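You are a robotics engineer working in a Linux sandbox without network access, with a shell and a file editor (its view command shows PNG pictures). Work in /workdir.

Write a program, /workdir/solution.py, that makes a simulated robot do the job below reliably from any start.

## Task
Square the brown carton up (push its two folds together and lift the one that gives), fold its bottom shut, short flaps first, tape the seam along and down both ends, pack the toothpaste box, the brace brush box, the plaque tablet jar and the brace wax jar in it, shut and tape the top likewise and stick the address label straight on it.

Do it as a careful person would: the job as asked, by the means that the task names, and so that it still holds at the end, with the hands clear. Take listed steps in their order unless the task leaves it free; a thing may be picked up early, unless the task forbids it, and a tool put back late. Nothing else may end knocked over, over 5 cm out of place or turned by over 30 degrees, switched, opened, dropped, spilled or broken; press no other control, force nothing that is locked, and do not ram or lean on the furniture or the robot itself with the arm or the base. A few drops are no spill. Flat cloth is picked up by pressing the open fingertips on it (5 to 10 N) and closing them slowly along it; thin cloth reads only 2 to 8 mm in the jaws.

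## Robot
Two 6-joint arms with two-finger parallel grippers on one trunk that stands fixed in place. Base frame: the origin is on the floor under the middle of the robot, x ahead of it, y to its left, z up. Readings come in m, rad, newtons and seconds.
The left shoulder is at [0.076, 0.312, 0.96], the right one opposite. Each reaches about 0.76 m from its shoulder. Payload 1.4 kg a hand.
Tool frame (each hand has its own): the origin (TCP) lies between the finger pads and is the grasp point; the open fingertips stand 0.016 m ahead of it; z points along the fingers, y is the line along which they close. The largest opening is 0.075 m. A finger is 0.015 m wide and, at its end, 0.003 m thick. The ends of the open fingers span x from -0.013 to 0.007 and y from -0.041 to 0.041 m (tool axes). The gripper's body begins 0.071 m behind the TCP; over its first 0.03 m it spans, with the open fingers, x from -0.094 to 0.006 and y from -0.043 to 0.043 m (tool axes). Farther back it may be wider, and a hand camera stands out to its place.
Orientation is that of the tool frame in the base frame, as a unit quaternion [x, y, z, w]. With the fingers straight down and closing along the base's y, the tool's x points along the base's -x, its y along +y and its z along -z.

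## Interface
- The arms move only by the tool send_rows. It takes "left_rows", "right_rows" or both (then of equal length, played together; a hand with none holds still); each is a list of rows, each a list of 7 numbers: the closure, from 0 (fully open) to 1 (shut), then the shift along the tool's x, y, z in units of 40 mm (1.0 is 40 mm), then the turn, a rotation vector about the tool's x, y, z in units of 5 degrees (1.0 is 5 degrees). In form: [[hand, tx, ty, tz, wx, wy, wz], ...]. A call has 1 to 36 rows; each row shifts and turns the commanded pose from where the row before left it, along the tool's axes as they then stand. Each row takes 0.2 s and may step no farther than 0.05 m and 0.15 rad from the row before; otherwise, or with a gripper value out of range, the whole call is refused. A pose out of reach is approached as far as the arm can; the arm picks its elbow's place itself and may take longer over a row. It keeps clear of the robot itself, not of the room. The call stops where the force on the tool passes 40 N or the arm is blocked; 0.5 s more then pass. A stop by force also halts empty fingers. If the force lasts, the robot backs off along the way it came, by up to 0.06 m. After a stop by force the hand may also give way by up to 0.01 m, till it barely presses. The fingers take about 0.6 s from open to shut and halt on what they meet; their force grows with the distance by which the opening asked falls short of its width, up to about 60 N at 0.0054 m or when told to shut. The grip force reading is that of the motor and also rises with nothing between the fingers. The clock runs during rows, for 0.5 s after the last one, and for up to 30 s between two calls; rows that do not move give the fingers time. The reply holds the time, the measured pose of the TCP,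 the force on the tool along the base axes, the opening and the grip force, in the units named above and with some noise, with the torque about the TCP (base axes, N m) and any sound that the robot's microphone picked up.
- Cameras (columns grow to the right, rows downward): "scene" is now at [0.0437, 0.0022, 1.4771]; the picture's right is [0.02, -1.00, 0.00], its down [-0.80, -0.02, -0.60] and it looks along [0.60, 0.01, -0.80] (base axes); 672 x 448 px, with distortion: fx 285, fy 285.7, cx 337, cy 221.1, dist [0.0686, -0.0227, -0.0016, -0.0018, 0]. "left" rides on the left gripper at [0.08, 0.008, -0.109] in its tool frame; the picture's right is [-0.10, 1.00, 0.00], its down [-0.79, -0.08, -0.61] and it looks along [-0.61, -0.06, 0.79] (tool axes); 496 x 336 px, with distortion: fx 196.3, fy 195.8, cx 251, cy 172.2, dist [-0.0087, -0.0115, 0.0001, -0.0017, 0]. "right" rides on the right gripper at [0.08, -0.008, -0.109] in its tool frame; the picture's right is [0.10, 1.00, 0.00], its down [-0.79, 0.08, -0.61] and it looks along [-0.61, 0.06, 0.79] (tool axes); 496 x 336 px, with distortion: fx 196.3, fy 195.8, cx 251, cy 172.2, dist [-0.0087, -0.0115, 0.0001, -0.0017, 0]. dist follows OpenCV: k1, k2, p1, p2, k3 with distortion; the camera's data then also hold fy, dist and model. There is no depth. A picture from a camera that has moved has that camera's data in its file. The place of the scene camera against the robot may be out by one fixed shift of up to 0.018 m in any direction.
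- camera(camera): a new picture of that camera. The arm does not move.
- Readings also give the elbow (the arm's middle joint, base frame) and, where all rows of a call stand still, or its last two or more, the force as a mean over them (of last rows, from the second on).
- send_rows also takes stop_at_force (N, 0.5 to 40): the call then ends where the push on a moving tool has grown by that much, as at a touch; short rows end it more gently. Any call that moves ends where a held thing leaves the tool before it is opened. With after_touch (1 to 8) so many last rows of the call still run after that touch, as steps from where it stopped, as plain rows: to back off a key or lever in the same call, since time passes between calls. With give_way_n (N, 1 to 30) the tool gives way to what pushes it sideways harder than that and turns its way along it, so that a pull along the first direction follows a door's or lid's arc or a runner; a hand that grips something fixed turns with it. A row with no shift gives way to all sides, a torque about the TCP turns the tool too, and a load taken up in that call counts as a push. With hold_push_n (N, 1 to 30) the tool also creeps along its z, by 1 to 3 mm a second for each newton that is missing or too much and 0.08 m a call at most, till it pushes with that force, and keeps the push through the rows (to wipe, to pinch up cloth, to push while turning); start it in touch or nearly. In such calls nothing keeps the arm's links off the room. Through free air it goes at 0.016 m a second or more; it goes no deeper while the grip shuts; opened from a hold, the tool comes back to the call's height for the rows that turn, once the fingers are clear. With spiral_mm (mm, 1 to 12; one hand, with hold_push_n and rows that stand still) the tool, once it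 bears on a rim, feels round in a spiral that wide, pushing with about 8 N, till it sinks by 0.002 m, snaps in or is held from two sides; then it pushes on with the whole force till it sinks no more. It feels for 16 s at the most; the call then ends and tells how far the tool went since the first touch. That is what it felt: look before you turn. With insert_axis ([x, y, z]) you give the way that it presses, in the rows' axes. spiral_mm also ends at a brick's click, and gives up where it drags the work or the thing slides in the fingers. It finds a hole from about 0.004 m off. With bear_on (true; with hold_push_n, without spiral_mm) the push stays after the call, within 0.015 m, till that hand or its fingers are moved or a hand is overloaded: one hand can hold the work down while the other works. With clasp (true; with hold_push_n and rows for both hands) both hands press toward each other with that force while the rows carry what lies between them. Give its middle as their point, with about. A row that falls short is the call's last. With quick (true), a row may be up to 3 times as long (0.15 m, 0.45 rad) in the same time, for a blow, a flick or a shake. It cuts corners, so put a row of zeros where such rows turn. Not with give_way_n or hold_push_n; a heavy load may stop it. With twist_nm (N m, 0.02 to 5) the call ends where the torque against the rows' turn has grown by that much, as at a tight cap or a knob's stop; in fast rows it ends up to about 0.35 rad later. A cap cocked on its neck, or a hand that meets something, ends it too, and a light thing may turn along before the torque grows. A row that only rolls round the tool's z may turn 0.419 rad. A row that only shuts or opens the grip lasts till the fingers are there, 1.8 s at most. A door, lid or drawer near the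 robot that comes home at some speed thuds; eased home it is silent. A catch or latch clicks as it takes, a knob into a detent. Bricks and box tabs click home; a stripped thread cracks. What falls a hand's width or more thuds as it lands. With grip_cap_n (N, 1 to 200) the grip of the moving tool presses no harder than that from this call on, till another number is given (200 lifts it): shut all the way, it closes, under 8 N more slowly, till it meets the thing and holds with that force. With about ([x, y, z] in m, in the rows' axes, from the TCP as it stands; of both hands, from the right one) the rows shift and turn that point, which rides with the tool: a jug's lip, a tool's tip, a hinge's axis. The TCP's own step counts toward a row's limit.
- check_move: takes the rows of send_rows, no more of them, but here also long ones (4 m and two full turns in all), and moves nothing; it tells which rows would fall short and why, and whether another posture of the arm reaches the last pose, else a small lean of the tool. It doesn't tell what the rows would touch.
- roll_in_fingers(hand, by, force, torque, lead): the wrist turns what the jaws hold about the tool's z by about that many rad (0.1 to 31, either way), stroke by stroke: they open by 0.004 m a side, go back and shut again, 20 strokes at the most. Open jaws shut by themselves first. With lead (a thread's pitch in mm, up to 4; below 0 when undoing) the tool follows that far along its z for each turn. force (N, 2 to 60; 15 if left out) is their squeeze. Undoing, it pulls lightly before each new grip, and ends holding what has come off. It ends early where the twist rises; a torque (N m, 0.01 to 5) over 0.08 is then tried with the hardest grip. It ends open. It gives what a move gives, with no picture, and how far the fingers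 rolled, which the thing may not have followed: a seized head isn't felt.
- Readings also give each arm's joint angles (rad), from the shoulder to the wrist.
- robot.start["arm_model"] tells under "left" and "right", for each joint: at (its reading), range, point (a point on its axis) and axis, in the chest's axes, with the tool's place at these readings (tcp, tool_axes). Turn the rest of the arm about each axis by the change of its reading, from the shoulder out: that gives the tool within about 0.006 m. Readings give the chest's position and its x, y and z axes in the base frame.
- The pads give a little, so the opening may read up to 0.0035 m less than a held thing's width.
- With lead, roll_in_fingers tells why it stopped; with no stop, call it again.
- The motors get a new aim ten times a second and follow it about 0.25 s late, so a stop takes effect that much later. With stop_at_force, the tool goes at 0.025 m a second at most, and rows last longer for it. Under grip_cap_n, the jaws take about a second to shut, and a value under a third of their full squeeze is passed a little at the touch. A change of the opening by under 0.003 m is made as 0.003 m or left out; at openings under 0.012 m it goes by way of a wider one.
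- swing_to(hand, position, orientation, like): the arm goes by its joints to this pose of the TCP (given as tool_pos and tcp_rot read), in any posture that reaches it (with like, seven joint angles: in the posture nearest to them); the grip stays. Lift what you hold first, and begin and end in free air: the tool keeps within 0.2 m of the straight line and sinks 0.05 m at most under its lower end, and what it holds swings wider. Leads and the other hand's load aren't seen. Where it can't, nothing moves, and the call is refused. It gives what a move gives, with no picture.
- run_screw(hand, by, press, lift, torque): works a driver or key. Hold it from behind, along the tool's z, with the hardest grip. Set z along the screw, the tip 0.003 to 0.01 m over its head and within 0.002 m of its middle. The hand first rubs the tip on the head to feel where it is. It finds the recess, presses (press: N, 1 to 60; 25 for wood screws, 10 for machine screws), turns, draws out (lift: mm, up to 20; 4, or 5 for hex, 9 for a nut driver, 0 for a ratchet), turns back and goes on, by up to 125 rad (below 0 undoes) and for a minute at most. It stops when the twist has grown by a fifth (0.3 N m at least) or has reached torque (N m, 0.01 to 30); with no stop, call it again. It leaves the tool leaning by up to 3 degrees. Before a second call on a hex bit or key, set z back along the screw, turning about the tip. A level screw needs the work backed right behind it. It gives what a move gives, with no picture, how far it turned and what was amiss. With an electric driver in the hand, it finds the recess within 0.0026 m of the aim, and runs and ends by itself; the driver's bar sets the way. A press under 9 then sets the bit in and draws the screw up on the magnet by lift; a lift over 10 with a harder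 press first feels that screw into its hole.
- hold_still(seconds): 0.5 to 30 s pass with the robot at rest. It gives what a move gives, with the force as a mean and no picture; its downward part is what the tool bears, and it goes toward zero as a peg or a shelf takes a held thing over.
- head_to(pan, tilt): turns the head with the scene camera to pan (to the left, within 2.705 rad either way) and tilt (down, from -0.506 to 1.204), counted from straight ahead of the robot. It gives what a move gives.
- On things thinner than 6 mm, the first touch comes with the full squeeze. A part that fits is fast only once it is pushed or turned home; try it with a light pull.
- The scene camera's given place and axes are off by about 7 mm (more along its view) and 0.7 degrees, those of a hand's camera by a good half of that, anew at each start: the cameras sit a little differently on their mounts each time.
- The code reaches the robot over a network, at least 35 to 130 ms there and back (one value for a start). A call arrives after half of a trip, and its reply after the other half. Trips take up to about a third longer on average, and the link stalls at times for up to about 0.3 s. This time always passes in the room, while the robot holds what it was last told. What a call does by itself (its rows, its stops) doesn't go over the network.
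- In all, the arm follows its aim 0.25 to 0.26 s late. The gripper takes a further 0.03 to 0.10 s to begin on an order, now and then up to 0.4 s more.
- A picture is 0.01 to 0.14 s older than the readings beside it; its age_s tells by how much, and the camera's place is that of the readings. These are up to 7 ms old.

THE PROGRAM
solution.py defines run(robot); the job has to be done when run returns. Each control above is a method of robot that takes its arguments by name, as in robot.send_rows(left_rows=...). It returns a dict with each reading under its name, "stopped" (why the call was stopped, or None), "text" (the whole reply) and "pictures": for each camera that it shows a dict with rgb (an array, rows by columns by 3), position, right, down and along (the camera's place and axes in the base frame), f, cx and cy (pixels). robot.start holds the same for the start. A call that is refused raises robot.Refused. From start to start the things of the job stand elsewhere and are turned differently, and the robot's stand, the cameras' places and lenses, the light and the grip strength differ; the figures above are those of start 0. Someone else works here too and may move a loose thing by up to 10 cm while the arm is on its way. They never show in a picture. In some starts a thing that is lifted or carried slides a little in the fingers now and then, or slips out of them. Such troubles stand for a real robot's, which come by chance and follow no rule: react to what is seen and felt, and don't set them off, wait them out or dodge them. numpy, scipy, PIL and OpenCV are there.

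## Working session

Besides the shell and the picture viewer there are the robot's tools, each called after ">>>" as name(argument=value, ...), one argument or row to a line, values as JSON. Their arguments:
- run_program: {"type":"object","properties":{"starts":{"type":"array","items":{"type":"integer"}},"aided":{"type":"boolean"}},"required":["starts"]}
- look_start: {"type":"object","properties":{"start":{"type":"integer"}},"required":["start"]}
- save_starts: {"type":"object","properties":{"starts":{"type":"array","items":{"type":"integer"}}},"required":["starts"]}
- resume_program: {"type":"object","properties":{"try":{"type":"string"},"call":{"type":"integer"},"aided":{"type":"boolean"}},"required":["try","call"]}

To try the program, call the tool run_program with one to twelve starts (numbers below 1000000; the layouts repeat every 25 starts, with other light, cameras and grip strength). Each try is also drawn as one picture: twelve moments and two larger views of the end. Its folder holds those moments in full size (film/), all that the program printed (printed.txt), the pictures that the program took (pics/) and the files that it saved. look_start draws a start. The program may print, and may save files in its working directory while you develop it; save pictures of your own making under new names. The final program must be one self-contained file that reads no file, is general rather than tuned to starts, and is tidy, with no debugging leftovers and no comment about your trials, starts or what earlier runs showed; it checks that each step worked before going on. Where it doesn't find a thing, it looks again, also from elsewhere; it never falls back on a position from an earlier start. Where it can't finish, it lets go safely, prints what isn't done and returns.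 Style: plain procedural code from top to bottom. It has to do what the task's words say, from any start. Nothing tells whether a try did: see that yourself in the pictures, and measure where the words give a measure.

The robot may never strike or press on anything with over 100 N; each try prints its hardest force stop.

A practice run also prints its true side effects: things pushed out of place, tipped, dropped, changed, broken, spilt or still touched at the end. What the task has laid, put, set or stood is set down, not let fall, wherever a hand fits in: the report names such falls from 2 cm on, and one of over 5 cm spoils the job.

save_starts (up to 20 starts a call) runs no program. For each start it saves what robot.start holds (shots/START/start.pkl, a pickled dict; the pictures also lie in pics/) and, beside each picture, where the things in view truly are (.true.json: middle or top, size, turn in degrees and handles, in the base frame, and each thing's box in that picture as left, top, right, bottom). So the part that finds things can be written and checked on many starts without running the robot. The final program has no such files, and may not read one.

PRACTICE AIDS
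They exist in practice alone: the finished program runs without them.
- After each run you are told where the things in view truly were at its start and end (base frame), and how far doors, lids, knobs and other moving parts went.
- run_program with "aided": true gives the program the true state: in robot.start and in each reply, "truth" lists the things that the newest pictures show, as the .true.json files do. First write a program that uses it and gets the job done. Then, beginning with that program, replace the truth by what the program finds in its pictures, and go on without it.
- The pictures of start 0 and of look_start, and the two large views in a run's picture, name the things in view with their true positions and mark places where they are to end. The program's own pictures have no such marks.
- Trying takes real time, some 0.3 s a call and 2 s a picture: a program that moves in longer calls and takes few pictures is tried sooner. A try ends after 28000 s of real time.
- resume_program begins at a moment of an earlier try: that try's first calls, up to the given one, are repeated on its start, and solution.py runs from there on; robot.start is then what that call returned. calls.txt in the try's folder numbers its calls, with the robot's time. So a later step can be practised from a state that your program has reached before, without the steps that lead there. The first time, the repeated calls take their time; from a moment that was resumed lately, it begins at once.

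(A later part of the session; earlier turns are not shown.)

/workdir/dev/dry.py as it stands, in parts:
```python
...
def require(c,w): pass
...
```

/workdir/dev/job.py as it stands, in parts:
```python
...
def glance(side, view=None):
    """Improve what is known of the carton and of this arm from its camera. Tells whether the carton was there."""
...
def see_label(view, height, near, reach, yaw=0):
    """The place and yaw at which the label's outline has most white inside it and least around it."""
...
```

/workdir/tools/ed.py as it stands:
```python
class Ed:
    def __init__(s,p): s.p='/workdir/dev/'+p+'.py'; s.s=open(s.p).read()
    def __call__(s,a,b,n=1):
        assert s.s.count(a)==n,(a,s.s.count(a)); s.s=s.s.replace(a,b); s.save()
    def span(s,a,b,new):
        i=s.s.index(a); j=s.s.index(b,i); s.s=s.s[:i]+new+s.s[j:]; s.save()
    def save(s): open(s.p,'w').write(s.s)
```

```bash
cd /workdir && python3 - <<'E'
import sys
sys.path.insert(0,'tools')
from ed import Ed
e=Ed('job')
e("gun.merit = _; return gun","return gun")
e('''    require(glance("left", view), "the carton has moved")
    label = see_label(view, on_top''','''    glance("left", view)
    label = see_label(view, on_top''')
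E
sed -n 435,1110p dev/job.py
```

```text
def slide(points, goals, turns, force):
    """Press both shut hands on the carton at two points and slide them to two goals."""
    swing(**{s: at(s, points[s] + 0.09 * Z, turns[s], gap=0) for s in SIDES})
    go(**{s: at(s, points[s] + 0.02 * Z, turns[s]) for s in SIDES})
    go(**{s: [at(s, points[s] - 0.002 * Z, turns[s]), at(s, points[s], turns[s], -force * Z)] for s in SIDES}, step=0.005)
    lag = {s: np.zeros(3) for s in SIDES}
    for share in (0.34, 0.67, 1, 1, 1):
        wanted = goals(share)
        go(**{s: at(s, wanted[s] + lag[s], turns[s], -force * Z) for s in SIDES}, step=0.01)
        errors = {s: (wanted[s] - tips(s)) * V(1, 1, 0) for s in SIDES}
        lag = {s: lag[s] + 0.8 * errors[s] for s in SIDES}
        if share == 1 and max(map(size, errors.values())) < 0.004:
            break
    go(**{s: at(s, tips(s), turns[s], -force / 2 * Z) for s in SIDES}, step=0.012)
    go(**{s: at(s, tips(s) + 0.06 * Z, turns[s]) for s in SIDES}, step=0.02)


def drag(box, c, yaw, spots, turns, force):
    """Slide the carton to a place and yaw by pressing on two spots of it."""
    def goals(share):
        moved = carton(box.c + share * (c - box.c), box.yaw + share * (yaw - box.yaw), box.skew)
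        return {s: within(moved, *spots[s]) for s in SIDES}
    slide(goals(0), goals, turns, force)
    box.c, box.yaw = on_table(c), yaw


def make_room():
    """Bring the gun and the flat carton apart, so that a hand fits at each fold."""
    S.gun = find_gun()
    behind = S.spot[0] + 0.13 - (S.gun.c + rz(S.gun.yaw) @ HUB)[0]
    beside = S.gun.c[1] + 0.066 * abs(sin(S.gun.yaw)) - (S.spot[1] - 0.335)
    if behind > 0.012 or beside > 0.008:
        take_gun("plain")
        lay_gun(SimpleNamespace(c=on_table(V(S.gun.c[0] + max(behind, 0), min(S.gun.c[1], S.spot[1] - 0.335))), yaw=0))
    for _ in range(3):
        box = find_carton(S.box, skew=0.2, flaps=0.3)
        if size(box.c - S.spot) < 0.015 and abs(box.yaw) < 6:
            return
        drag(box, S.spot, 0, {"left": (0, 0.04, 0.01), "right": (0, -0.17, 0.012)},
             {"left": lean(-45, 15), "right": lean(20, 15)}, 4)
    box = find_carton(S.box, skew=0.2, flaps=0.3)
    require(size(box.c - S.spot) < 0.03 and abs(box.yaw) < 12, "the flat carton does not slide")


# Angle of the lifted wall, push toward the left fold, push down, and the hand's tilt.
RAISING = ((26, 14, 0, 19.5), (32, 11, 0, 19.5), (45, 8, 0, 19.5), (58, 6, 0, 23), (70, 5, 0, 27), (80, 4.5, 0, 31),
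           (90, 4.5, 3, 31), (97, 4.5, 9, 31))
OVERBENDING = ((105, 3, 8.5, 31), (115, 1, 7.5, 31), (125, 0, 6.5, 31), (133, 0, 6, 31), (139, 0, 6, 31))


def square_up():
    """The left hand stops the left fold. The right one pushes the right fold toward it, lifts it and overbends it."""
    if S.box.skew > 165:
        make_room()
    box, opened = S.box, 180 - S.box.skew
    G, x = rz(box.yaw), -0.035
    RL, RR = G @ lean(-90, 26, -90), G @ lean(90, 19.5, 90)
    start = V(x, -0.242, 0)

    def stop(push, down=18):
        return at("left", within(box, x, 0.111, 0.002), RL, G @ V(0, -push, -down))

    def arc(angle, push, down=0, tilt=19.5, clear=0.0):
        risen = V(0, WIDTH * (1 - cos(angle)), WIDTH * sin(angle) - 0.005)
        force = push * unit(V(0, WIDTH + LENGTH, 0) - risen) - down * Z
        return at("right", within(box, *(start + risen + V(0, -clear, clear))), G @ lean(90, tilt, 90), G @ force, 0.015)

    def fold():
        return relative(box, tips("right")) - start

    swing(left=at("left", within(box, x, 0.114, 0.07), RL, gap=0), right=arc(opened, 0, clear=0.06), wait=1)
    require(glance("left") and size(S.box.c - box.c) < 0.012, "the carton has moved")
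    go(left=at("left", within(box, x, 0.112, 0.018), RL), right=arc(opened, 0, clear=0.022), step=0.02)
    go(left=[at("left", within(box, x, 0.111, 0.002), RL, 4 * RL[:, 2]), stop(0)], step=0.005)
    if opened < 15:
        go(right=at("right", within(box, x, -0.266, 0.002), RR, 3 * RR[:, 2]), step=0.005)
        start[2] = relative(box, tips("right"))[2]; tr("table", mm(relative(box, tips("left"))), mm(relative(box, tips("right"))))
        go(right=at("right", within(box, x, -0.238, start[2] - 0.002), RR, G @ V(0, 3, -3)), step=0.005)
        start[1] = relative(box, tips("left"))[1] - 0.353
        go(left=stop(4), right=arc(2, 7, 2), step=0.005)
        start[1] += fold()[1]; tr("2", mm(relative(box, tips("left"))), mm(relative(box, tips("right"))))
        go(left=stop(5), right=arc(8, 7), step=0.005)
        go(left=stop(12), right=arc(10, 18), step=0.01, turn=2.3); tr("10", mm(fold()))
        require(fold()[1] < 0.025, "the finger slipped off the carton's fold")
        go(right=arc(20, 17), step=0.006, turn=2.3); tr("20", mm(fold()))
        require(fold()[1] < 0.035, "the finger slipped off the carton's fold")
    go(left=[stop(7)] * 3 + [stop(4, 14)], right=[arc(*stage) for stage in RAISING if stage[0] > opened], step=0.01, turn=2.3); tr("97", mm(fold()))
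    go(left=[at("left", within(box, x, 0.135, 0.04), RL), at("left", within(box, x, 0.25, 0.12), RL),
             at("left", within(box, x, 0.33, 0.2), G @ lean(-90, 10, -90))], step=0.03); tr("free", mm(fold()))
    go(right=[arc(*stage) for stage in OVERBENDING], step=0.01); tr("139", mm(fold()))
    bent = 180 - np.degrees(np.arcsin(min((fold()[2] + 0.005) / WIDTH, 1)))
    slid = fold()[1] - WIDTH * (1 - cos(bent))
    start[1] += slid
    go(right=[arc(angle, 0, 1, 31) for angle in (130, 120, 110, 100)] + [arc(95, 0, 0, 35, clear=0.04)], step=0.015)
    box = recheck(variant(c=within(box, 0, slid + 0.005, 0), skew=max(235 - bent, 99)), skew=6); say("  felt", round(bent), mm(slid))
    require(box.skew < 106, "the carton did not stay square")


def pinching(slant, pitch):
    """Jaws that close across a level flap from the front left, then pitched down toward the far side."""
    return rot(Y, pitch) @ lean(-slant, 90, 90)


def stand_up():
    """Pinch the uppermost near flap of the lying carton and swing the carton onto its far end."""
    if not S.box.lying:
        return
    box, yaw, lower = S.box, 10, S.box.lower
    G, spot = rz(box.yaw), V(-0.095, 0.01, 0)
    roof, R = carton_quads(box)[0].mean(0), rz(box.yaw) @ pinching(47, 30)
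    middle, goal = roof - 0.0718 * Z, S.stand
    foot = HINGE[0] + (BOARD if lower else FLAP[0])

    def swung(share, clear=0.012, over=0):
        c, B = middle + share * (goal - middle), rz(box.yaw + share * (yaw - box.yaw))
        c[2] = TABLE + foot * sin(90 * share) + 0.0735 * cos(90 * share) + clear
        return at("left", c + B @ rot(Y, 90 * share) @ (spot + 0.0718 * Z), B @ pinching(47, max(30, 90 * share + over)))

    swing(left=at("left", roof + G @ (spot + V(-0.05, 0.02, 0.06)), R, gap=0.056), wait=1)
    require(glance("left") and size(S.box.c - box.c) < 0.012, "the carton has moved")
    go(left=[at("left", roof + G @ (spot + shift), R) for shift in (V(-0.04, 0.015, -0.008), V(0, 0, -0.008))], step=0.015)
    go(left=at("left", roof + G @ (spot + V(0.004, 0, 0.012)), R, gap=0.015), step=0.005)
    grip("left", 0, cap=20, thing="carton"); tr("pinched", opening("left"))
    go(left=[swung(share) for share in (0.1, 0.2, 0.33, 0.5)] + [swung(share, 0.02, 8) for share in (0.65, 0.8, 1)], step=0.015, turn=5.7); tr("hang")
    go(left=swung(1, -0.002), step=0.005, turn=2.3); tr("down")
    grip("left", 0.05)
    p, R = aim("left")
    go(left=(p - 0.07 * R[:, 2], R), step=0.02)
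    recheck(carton(goal, yaw, box.skew + 4 * (not lower), lower=lower), reach=0.06, skew=4)


def variant(**changes):
    return SimpleNamespace(**{**vars(S.box), **changes})


def best_angle(views, box, flap):
    """The carton with one flap at whichever of its usual angles fits all the views best."""
    def merit(rival):
        expect(rival, place=0.005, yaw=2, skew=1, flaps=5)
        return sum(sight(view, shape_of(rival)).score for view in views)

    angles = [box.upper[flap]] + [angle for angle in (0, 27, 52, 88) if abs(angle - box.upper[flap]) > 12]
    return max((changed(box, np.r_[np.zeros(4), (angle - box.upper[flap]) * np.eye(4)[flap]]) for angle in angles), key=merit)


def recheck(guess, *doubtful, reach=0.05, **doubts):
    """Find the opened carton in the scene picture, look at it from both hands, and read the doubtful flaps' angles."""
    box = find_carton(guess, reach=reach, **doubts)
    views = [S.view]
    for side, s in MIRROR.items():
        swing(**{side: facing(within(box, 0, 0, 0.12), lean(50 * s, 25), 0.33)}, wait=1)
        views.append(look(side))
    rest()
    if doubtful:
        for flap in doubtful:
            box = best_angle(views, box, flap)
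        expect(box, flaps=5)
    require(all(glance(view.name, view) for view in views[not doubtful:]), "the carton has moved")
    return S.box


# ---------------------------------------------------------------- folding the flaps

FAR, LEFT, NEAR, RIGHT = range(4)
LEVER = 0.054


def crease(box, flap):
    """The middle of a flap's crease, on the inner face, and the directions out of the carton and along the crease."""
    a, b = carton_quads(box)[3 * flap + 1, :2]
    out = np.cross(unit(b - a), Z)
    return (a + b) / 2 - out * BOARD / 2, out, unit(b - a)


def leading(R, out, angle, gap):
    """From between the fingertips to the edge that touches a flap at this angle: the outer pad's, if the jaws are open."""
    x, y, _ = np.clip(5 * (out * cos(angle) + Z * sin(angle)) @ R, -1, 1)
    return R @ V(-0.0015 - 0.0065 * x, np.sign(out @ R[:, 1]) * gap / 2 if gap else -0.003 * y, 0)


def on_flap(side, flap, R, angle, reach, push=0.0, clear=0.0, inward=0.0, lift=0.0, gap=0.0, lead=0.0):
    """Fingertips on a flap's outer face, this far from the crease, pushing across it and level inward, and leading it by an angle.

    Short flaps are pushed toward the long diagonal, which squares a skewed carton instead of collapsing it.
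    """
    c, out, along = crease(S.box, flap)
    c = c + flap % 2 * np.interp(S.box.skew, [90, 97, 100, 120], [0, 0.008, 0.022, 0.028]) * along
    normal, radial = out * cos(angle + lead) + Z * sin(angle + lead), Z * cos(angle + lead) - out * sin(angle + lead)
    point = c + reach * radial + (BOARD + clear) * normal - leading(R, out, angle, gap) + lift * Z
    line = unit((S.box.c - c) * V(1, 1, 0))
    return at(side, point, R, (push * cos(angle) + inward) * line - push * sin(angle) * Z, gap)


def felt(side, flap, near):
    """The angle of the flap that this hand's tips lie on, and how far from the crease they lie."""
    c, out, _ = crease(S.box, flap)
    d = tips(side) + leading(pose(side)[1], out, near, S.gap[side]) - c
    d = V(d[2], -d @ out)
    return wrap(heading(d) - 80) + 80 + np.degrees(np.arcsin(min(BOARD / size(d), 1))), size(d)


def toward(flap, tilt, roll=0):
    """A hand that leans in over a flap from outside."""
    return lean(S.box.yaw + 90 * flap + 180, tilt, roll)


def break_crease(side, flap, R, gap, push, brace):
    """Bend a fresh crease with a pad, pushing harder as long as it resists. brace(force) is the other hand's way point."""
    other, angle, reach, most = SIDES[side == "left"], max(S.box.upper[flap], 0), LEVER, push + 6
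    go(**{side: on_flap(side, flap, R, angle, reach, gap=gap), other: brace(0)}, step=0.005)
    for _ in range(10):
        force = push * np.interp(angle, [25, 55], [1, 0.7])
        go(**{side: on_flap(side, flap, R, angle, reach, force, gap=gap, lead=12), other: brace(force * cos(angle + 18))}, step=0.005)
        before, (angle, lever) = angle, felt(side, flap, angle); tr(f"bend {flap} {force:.1f} {angle:.0f}:{lever*1000:.0f}", mm(relative(S.box, tips(side))), mm(relative(S.box, tips(other))))
        require(0.033 < lever < 0.074, "the finger slipped on a flap")
        if angle > 58:
            return
        reach = np.clip(reach + 0.6 * (LEVER - lever), LEVER - 0.008, LEVER + 0.012)
        if angle < before + 8:
            push = min(push + 1.5, most)
    require(angle > 45, "a flap does not fold")


def break_short_creases():
    """Bend one short flap after the other with the pads of open jaws, while the other hand backs the carton."""
    flaps, G = {"left": LEFT, "right": RIGHT}, rz(S.box.yaw)
    turns = {s: G @ rot(Y, -25) @ G.T @ toward(flaps[s], 12, 90 * MIRROR[s]) for s in SIDES}

    def astride(side, angle, reach, **how):
        return on_flap(side, flaps[side], turns[side], angle, reach, gap=0.055, **how)

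    left, right = S.box.upper[[LEFT, RIGHT]]
    if min(left, right) > 17:
        return
    swing(**{s: astride(s, 0, 0.057, clear=0.02, lift=0.05) for s in SIDES})
    if right < 17:
        go(right=astride("right", 0, 0.057, clear=0.018), left=astride("left", 0, 0.026, clear=0.018), step=0.02)
        break_crease("right", RIGHT, turns["right"], 0.055, 6, lambda force: astride("left", 0, 0.026, inward=force))
        go(right=[astride("right", 50, 0.055), astride("right", 35, 0.05, clear=0.004)],
           left=[astride("left", 0, 0.026), astride("left", 0, 0.035, clear=0.01)], step=0.01)
    go(right=astride("right", 35, 0.024, clear=0.006), left=astride("left", 0, 0.057, clear=0.01), step=0.01)
    break_crease("left", LEFT, turns["left"], 0.055, 6, lambda force: astride("right", 35, 0.024, inward=force))
    go(left=[astride("left", 45, 0.055), astride("left", 30, 0.057, clear=0.01), astride("left", 30, 0.057, clear=0.01, lift=0.05)],
       right=[astride("right", 35, 0.024), astride("right", 30, 0.04, clear=0.01), astride("right", 30, 0.057, clear=0.01, lift=0.05)], step=0.012); tr("broken")
    box = recheck(variant(upper=V(0, 28, 0, 26), skew=min(S.box.skew, 95)), LEFT, RIGHT, flaps=(3, 8, 3, 8))
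    require(min(box.upper[[LEFT, RIGHT]]) > 15, "the short flaps do not bend")


def fold_short_flaps():
    """Overbend both short flaps together so that they rest level."""
    flaps = {"left": LEFT, "right": RIGHT}

    def way(side, angle, **how):
        tilt = np.interp(angle, [55, 90, 115, 135, 150, 168], [50, 40, 35, 28, 21, 15])
        return on_flap(side, flaps[side], toward(flaps[side], tilt), angle, 0.048, **how)

    break_short_creases(); mark("broken")
    swing(**{s: way(s, 28, clear=0.02, lift=0.05) for s in SIDES})
    go(**{s: way(s, 28, clear=0.015) for s in SIDES}, step=0.02)
    go(**{s: [way(s, 35)] + [way(s, angle, push=3) for angle in (55, 70, 85, 100, 120)] for s in SIDES}, step=0.006); tr("120", [round(felt(s, flaps[s], 120)[0]) for s in SIDES])
    go(**{s: [way(s, 135, push=4), way(s, 150, push=5), way(s, 168, push=6)] for s in SIDES}, step=0.004); tr("168", [round(felt(s, flaps[s], 160)[0]) for s in SIDES])
    go(**{s: [way(s, angle) for angle in (155, 140, 120, 100, 80)] + [way(s, 70, clear=0.015, lift=0.07)] for s in SIDES}, step=0.01)
    box = recheck(variant(upper=V(0, 87, 0, 87), skew=93), LEFT, RIGHT, flaps=(4, 8, 4, 8))
    require(min(box.upper[[LEFT, RIGHT]]) > 80, "the short flaps do not stay down")


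def turn_carton():
    """Carry the standing carton by its near flap to where it is taped."""
< truncated lines 269-415 >
...ips()
    go(right=[rolling(-END - 0.003, -0.011, -8), rolling(-END - 0.003, 0.006, -5), rolling(-END + 0.006, 0.02, -3)], left=straddle(0, 16), step=0.005)
    for u in (-0.089, -0.076):
        go(right=[rolling(u, 0.02, 0), rolling(u, 0.008, 0), rolling(u, 0.01, 0, 0, push)], step=0.004); tr("land", *where())
        if held_gun()[0][2] > on_top(0, 0)[2] - 0.003:
            break
        go(right=[rolling(-END - 0.003, 0.006, -5), rolling(-END + 0.006, 0.025, -3)], step=0.005)
    go(right=rolling(-0.015, 0.01, 0, 0.5, push), step=0.006); tr("mid", *where())
    if rips() > before + 1:
        return True
    go(right=[rolling(-0.015, 0.03, 0), rolling(-END - 0.015, 0.03, -5), rolling(-END - 0.015, -TAIL[0], -8)], step=0.012)


def tape_seam():
    """From the middle on the tape holds the flaps, so the left hand moves aside."""
    go(left=[straddle(0.004, 8), straddle(0.008), straddle(0.05)], step=0.008)
    go(left=[at("left", on_top(0.08, 0.1, 0.06), along_seam(45), gap=0), steady(0.05, v=0.12)])
    go(right=[rolling(0.03, 0.01, 15, 0, 7), rolling(0.08, 0.01, 45, 0, 7)], step=0.006, turn=3); tr("late", *where())
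    go(left=[steady(0.03), steady(0.01)], step=0.015)
    go(left=[steady(0), steady(0, 19)], step=0.005); tr("hold", mm(relative(S.box, tips("left") - on_top(0, 0) + S.box.c)))


def tape_second_end(push):
    """Roll to the edge, hop over it and roll down the left end. Tells whether the tape came along."""
    go(right=rolling(0.098, 0.01, 52, 0.3, push), step=0.004); tr("end", *where())
    top, before = (held_gun()[0] - on_top(0, 0))[2] - 0.012, rips()
    go(right=[rolling(0.1, top + 0.014, 52), rolling(END + 0.006, top + 0.008, 52), rolling(END + 0.006, top - 0.009, 52)], step=0.004); tr("edge", *where())
    go(right=[rolling(END, top - 0.009, 52, -1), rolling(END, top - 0.011, 52, 2 - push), rolling(END, top - 0.014, 52, -push, 0.5),
              rolling(END, -TAIL[1], 52, -push, 0.5)], step=0.004); tr("down", *where())
    if rips() > before:
        return True
    go(right=[rolling(END + 0.012, -TAIL[1], 52), rolling(END + 0.012, 0.03, 52), rolling(0.075, 0.03, 52)], step=0.012)
    go(right=[rolling(0.075, 0.01, 52), rolling(0.075, 0.01, 52, 0, push)], step=0.004)


def cut_tape():
    """Pitch the gun back till its blade cuts the tape, and take both hands off."""
    for pitch in (42, 32, 22):
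        before = len(S.heard)
        go(right=rolling(END + 0.0004 * (45 - pitch), 0.002 - TAIL[1], pitch, -3), step=0.004, turn=2); tr("cut", pitch, *where())
        if S.heard[before:][-1:] == ["snap"]:
            break
    go(right=[rolling(END + 0.012, 0.002 - TAIL[1], pitch), rolling(END + 0.025, 0.002 - TAIL[1], 40)], step=0.01); tr("off", *where())
    go(left=[steady(0.003, 6), steady(0.008), steady(0.06, v=0.09)], step=0.008)
    rest("left")
    go(right=[rolling(END + 0.03, 0.06, 30), rolling(0, 0.08, 10), aside()], step=0.03)


def tape():
    """One strip up the right end, along the seam and down the left end, while the left hand holds the carton."""
    park_gun()
    take_gun("reversed")
    shut_long_flaps()
    S.heard = []
    require(any(tape_first_end(push) for push in (7, 8.5, 10)), "the tape does not stick")
    tape_seam()
    down = any(tape_second_end(push) for push in (7, 8.5))
    try:
        cut_tape()
        lay_gun(S.parking)
    except Trouble:
        let_go(); say("MISHAP after the strip")
    S.taped = True
    find_carton(variant(upper=np.full(4, 90.0)), reach=0.04, flaps=1)
    seam = np.array([on_top(v, u) for v in (-0.008, 0.008) for u in np.linspace(-0.09, 0.09, 19)]); say("  seam", coloured(S.view, "orange", seam).mean())
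    require(down and coloured(S.view, "orange", seam).mean() > 0.9, "the tape does not hold")


# ---------------------------------------------------------------- turning the carton over

def bring_round(c, yaw):
    """Turn and slide the shut carton by two corners of its top."""
    for _ in range(4):
        box = S.box
        if size(box.c - c) < 0.015 and abs(box.yaw - yaw) < 5:
            return
        height = on_top(0, 0)[2] - TABLE
        drag(box, c, yaw, {"left": (0.045, 0.075, height), "right": (-0.045, -0.075, height)}, {"left": lean(-45, 30), "right": lean(40, 30)}, 3)
        find_carton(box, reach=0.06, turn=30, flaps=1)
    raise Trouble("the carton does not slide round")


def tumble():
    """Clasp the upturned carton by its ends, off its middle, so that it swings onto its far side when lifted."""
    if S.box.lower:
        return
    bring_round(S.bench.c, 0)
    box = S.box
    G, offset, start, end = rz(box.yaw), 0.042, 0.116, 0.1135

    def clasp(*stages):
        return {side: [at(side, within(box, v, -s * (LENGTH / 2 + BOARD + clear), height),
                          G @ rot(Y, roll) @ lean(72 * s, 83, 90 * s), s * force * G[:, 1], 0)
                       for v, height, clear, force, roll in stages] for side, s in MIRROR.items()}

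    swing(**clasp((-offset, 0.2, 0.05, 0, 0)))
    go(**clasp((-offset, start + 0.03, 0.03, 0, 0), (-offset, start, 0.02, 0, 0)), step=0.02)
    go(**clasp((-offset, start, -0.003, 0, 0), (-offset, start, 0, 7, 0)), step=0.004); tr("clasp", *[mm(relative(box, tips(s))) for s in SIDES])
    for ahead, height, roll in ((0.015, start + 0.025, 0), (0.025, 0.175, 10), (0.015, 0.185, 25), (0, 0.18, 30), (0, 0.14, 20), (0, end, 10)):
        go(**clasp((ahead - offset, height, 0, 7, roll)), step=0.006, turn=3); tr("tumble", *[mm(relative(box, tips(s))) for s in SIDES])
    go(**clasp((-offset, end, 0, 0, 10), (-offset, end, 0.025, 0, 10)), step=0.006)
    go(**clasp((-offset, 0.2, 0.06, 0, 0)))
    fallen = carton(within(box, 0.01 - offset, 0, 0), box.yaw, 180 - box.skew, lower=90, lying=True)
    box = find_carton(fallen, box, reach=0.08, skew=1)
    require(box.lying, "the carton did not swing over")


# ---------------------------------------------------------------- packing

def article(name, colour, sides, off_middle, dip, place, hand):
    """A thing to pack: how far off its middle it is gripped and how its free end dips, where the fingertips let go and how they point."""
    return SimpleNamespace(name=name, colour=colour, sides=V(*sides), off_middle=off_middle, dip=dip, place=place, hand=hand)


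# The boxes lie across the carton and the jars stand near its middle, where the short flaps swing clear of them.
ITEMS = (article("toothpaste box", "blue", (0.125, 0.036, 0.03), 0.038, 8, (-0.035, -0.016, 0.040), (0, 0)),
         article("brace brush box", "green", (0.09, 0.045, 0.022), 0.032, 22, (-0.037, -0.062, 0.046), (0, 16)),
         article("plaque tablet jar", "purple", (0.038, 0.038, 0.04), 0, 0, (0.013, 0.033, 0.042), (-90, 0)),
         article("brace wax jar", "orange", (0.042, 0.042, 0.032), 0, 0, (-0.038, 0.036, 0.038), (0, 0)))
SQUARE = np.array([(-0.5, -0.5), (0.5, -0.5), (0.5, 0.5), (-0.5, 0.5)])
DISC = np.array([(cos(a) / 2, sin(a) / 2) for a in range(0, 360, 20)])


def postures(item):
    """How an item may rest: its sides, its outline, the outline of its top's coloured part, and its yaw."""
    length, width, height = item.sides
    if item.off_middle:
        return ([(item.sides, SQUARE, SQUARE * (1, 0.58) + (0, 0.21), yaw) for yaw in range(0, 360, 3)]
                + [(V(length, height, width), SQUARE, SQUARE, yaw) for yaw in range(0, 180, 3)])
    return [(item.sides, DISC, DISC, None)] + [(V(height, width, width), SQUARE, SQUARE, yaw) for yaw in range(0, 180, 10)]


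def match_item(view, item, middle, sides, foot, top, yaw):
    """Colour on the item's top counts for a place, colour around its silhouette against it, print on its white strip for it."""
    half, height, G = int(sides[0] / 2 / CELL) + 14, 0.004 + sides[2], rz(yaw or 0)
    mask, origin = colour_map(view, item.colour, height, middle, half * CELL + 0.025)
    rim, face = (points * sides[:2] @ G[:2, :2].T for points in (foot, top))
    silhouette = np.r_[rim, rim + (view.p[:2] - middle - rim) * sides[2] / (view.p[2] - TABLE)]
    template = np.full((2 * half + 1,) * 2, -1, np.float32)
    for points, value in ((silhouette, 0), (rim, -1), (face, 1)):
        cv2.fillConvexPoly(template, cv2.convexHull(np.rint(16 * (points / CELL + half)).astype(np.int32)), value, shift=4)
    _, score, _, cell = cv2.minMaxLoc(cv2.matchTemplate(morphed(mask, cv2.MORPH_CLOSE, 0.006).astype(np.float32), template, cv2.TM_CCORR))
    c = on_table(origin + (V(*cell) + half) * CELL)
    score = score / (template > 0).sum() - 0.1 * (sides is not item.sides)
    if top is not foot:
        strip = c + height * Z + np.linspace(V(-0.45, -0.29, 0), V(0.45, -0.29, 0), 60) * sides @ G.T
        score += min(sample(view, strip).mean(1).std(), 0.2) - 0.1
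    return SimpleNamespace(c=c, yaw=yaw, sides=sides, score=score)


def see_item(view, item, near, reach):
    """The item, if it is to be seen outside the carton near this place."""
    mask, origin = colour_map(view, item.colour, item.sides[2], near, reach + item.sides[0])
    mask = morphed(morphed(mask, cv2.MORPH_CLOSE, 0.006), cv2.MORPH_OPEN, 0.007)
    stats, middles = cv2.connectedComponentsWithStats(morphed(mask, cv2.MORPH_CLOSE, 0.022))[2:]
    found = []
    for area, middle in zip(stats[1:, 4] * CELL ** 2 / item.sides[:2].prod(), middles[1:] * CELL + origin):
        point = on_table(middle, 0.03)
        free = outside(point, S.box) > 0.012 and not hidden(view.p, point[None], carton_quads(S.box))[0]
        if free and 0.25 < area < 3.5 and size(middle - near[:2]) < reach and middle[0] < S.tray.c[0] + 0.22:
            found += [match_item(view, item, middle, *posture) for posture in postures(item)]
    return max((match for match in found if match.score > 0.45), key=lambda match: match.score, default=None)


def eased(side, point, R, axis=None):
    """R, tilted away from the robot about an axis as little as lets the wrist reach the point."""
    if axis is None:
        axis = rz(heading(point - V(0.06, -0.3 * MIRROR[side], 0))) @ Y
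    return max((rot(axis, -tilt) @ R for tilt in range(0, 46, 3)), key=lambda Q: min(room(side, point - TIP * Q[:, 2], Q), 6))


BITE, OVER = 0.0105, 0.215


def approach(item, lying):
    """The azimuth of the hand that takes an item with most room to the carton and in the wrist."""
    def merit(azimuth):
        ends = lying.c + np.array([V(-0.12, 0, 0), V(0.1, 0, 0), V(0, 0.05, 0), V(0, -0.05, 0)]) @ rz(azimuth).T
        wrist = room("left", lying.c + 0.04 * Z, lean(azimuth, 0))
        return min(outside(ends, S.box).min(), 0.02) + 0.002 * min(wrist, 10) - 0.00005 * abs(wrap(azimuth + 90 * bool(item.off_middle)))

    return max(range(-90, 91, 30) if lying.yaw is None else (lying.yaw, lying.yaw + 180), key=merit)


def locate(item):
    """Look for the item outside the carton: in the scene picture or else from over the tray, then from right above it."""
    rest()
    near = see_item(look("scene"), item, S.tray.c - 0.05 * Y, 0.3)
    if not near:
        swing(left=facing(S.tray.c - 0.08 * X, lean(-20, 15), 0.36), wait=1)
        near = see_item(look("left"), item, S.tray.c - 0.05 * Y, 0.3)
    for _ in range(4):
        if near:
            swing(left=facing(near.c + near.sides[2] * Z, eased("left", near.c + 0.1 * Z, lean(approach(item, near), 0)), 0.21), wait=1)
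            before, near = near, see_item(look("left"), item, near.c, 0.15)
            if near and size(near.c - before.c) < 0.03:
                return near


def pick(item, lying):
    """Take the item by its upper edge, a box near one end, and lift it above the flaps."""; say("  item", mm(lying.c), lying.yaw, round(lying.score, 2), mm(lying.sides))
    azimuth, (_, width, height) = approach(item, lying), lying.sides
    lying.bite = BITE if item.off_middle or lying.yaw is None else width / 2 + 0.004
    point = lying.c - (item.off_middle + 0.0015) * rz(azimuth)[:, 0] + (0.004 + height - lying.bite) * Z

    def over(lift):
        return at("left", point + lift * Z, eased("left", point + lift * Z, lean(azimuth, item.dip)))

    go(left=(*over(0.05)[:2], min(width + 0.028, JAWS)), step=0.03)
    go(left=[over(0.025), over(0)], step=0.01); tr("at", mm(tips("left") - point))
    grip("left", 0, cap=15, wait=8, thing="item")
    S.way_back = [over(TABLE + OVER - point[2]), over(0.03), over(0)]
    require(abs(opening("left") - width + 0.002) < 0.006, f"the {item.name} was missed"); tr("held", mm(opening("left")))
    go(left=over(0.02), step=0.008)
    go(left=[over(lift) for lift in np.linspace(0.06, TABLE + OVER - point[2], 4)], step=0.02)


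def overhang(view, item, lying):
    """How much farther than intended the held box reaches out from the fingertips toward the camera."""
    reach, bottom = np.arange(0.05, 0, -0.001), lying.sides[2] - lying.bite
    points = np.stack(np.broadcast_arrays(reach[:, None], np.linspace(-0.01, 0.01, 7), bottom), -1)
    seen = coloured(view, item.colour, tips("left") + points @ (pose("left")[1] @ rot(Y, item.dip)).T)
    return reach[(seen.mean(1) > 0.3).argmax()] - (item.sides[0] / 2 - item.off_middle - 0.0015)


def put_in(item, lying):
    """Carry the held item over the flaps, lower it as deep as the hand goes and let it go."""
    def way(height, shift=0.0):
        point, (azimuth, roll) = within(S.box, item.place[0] + shift, item.place[1], height), item.hand
        return at("left", point, eased("left", point, lean(S.box.yaw + azimuth, 0) @ rot(X, roll * min(1, (OVER - height) / 0.06))))

    halfway = between(aim("left"), way(OVER), 0.5, TIP * Z)
    go(left=[(halfway[0] + 0.005 * Z, halfway[1]), way(OVER)], step=0.025, turn=5, wait=1)
    view = look("left")
    require(glance("left", view), "the carton has moved")
    shift = np.clip(overhang(view, item, lying), -0.015, 0.008) if item.off_middle else 0; say("  shift", mm(shift))
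    heights = np.linspace(OVER, item.place[2], 7)
    go(left=[way(height, shift) for height in heights], step=0.01, turn=4); tr("low", mm(relative(S.box, tips("left"))), mm(opening("left")))
    require(opening("left") > lying.sides[1] - 0.008, f"the {item.name} has slipped out")
    grip("left", opening("left") + 0.012)
    go(left=[way(height, shift) for height in heights[::-1]], step=0.02)


def packed(item):
    """Look down into the carton for the item's colour."""
    point = within(S.box, -0.01, 0.035, OVER + 0.015)
    swing(left=at("left", point, eased("left", point, lean(S.box.yaw - 90, 0)), gap=JAWS), wait=2)
    floor = np.array([within(S.box, v, u, 0.035) for v in np.arange(-0.066, 0.067, 0.003) for u in np.arange(-0.096, 0.097, 0.003)])
    area = coloured(look("left"), item.colour, floor).sum() * 0.003 ** 2; say("  area", round(area / item.sides[:2].prod(), 2))
    return area > 0.2 * item.sides[:2].prod()


def pack(item):
    lying = locate(item)
    if lying:
        pick(item, lying)
        put_in(item, lying)
    require(packed(item), f"the {item.name} is not in the carton")


# ---------------------------------------------------------------- the label
```

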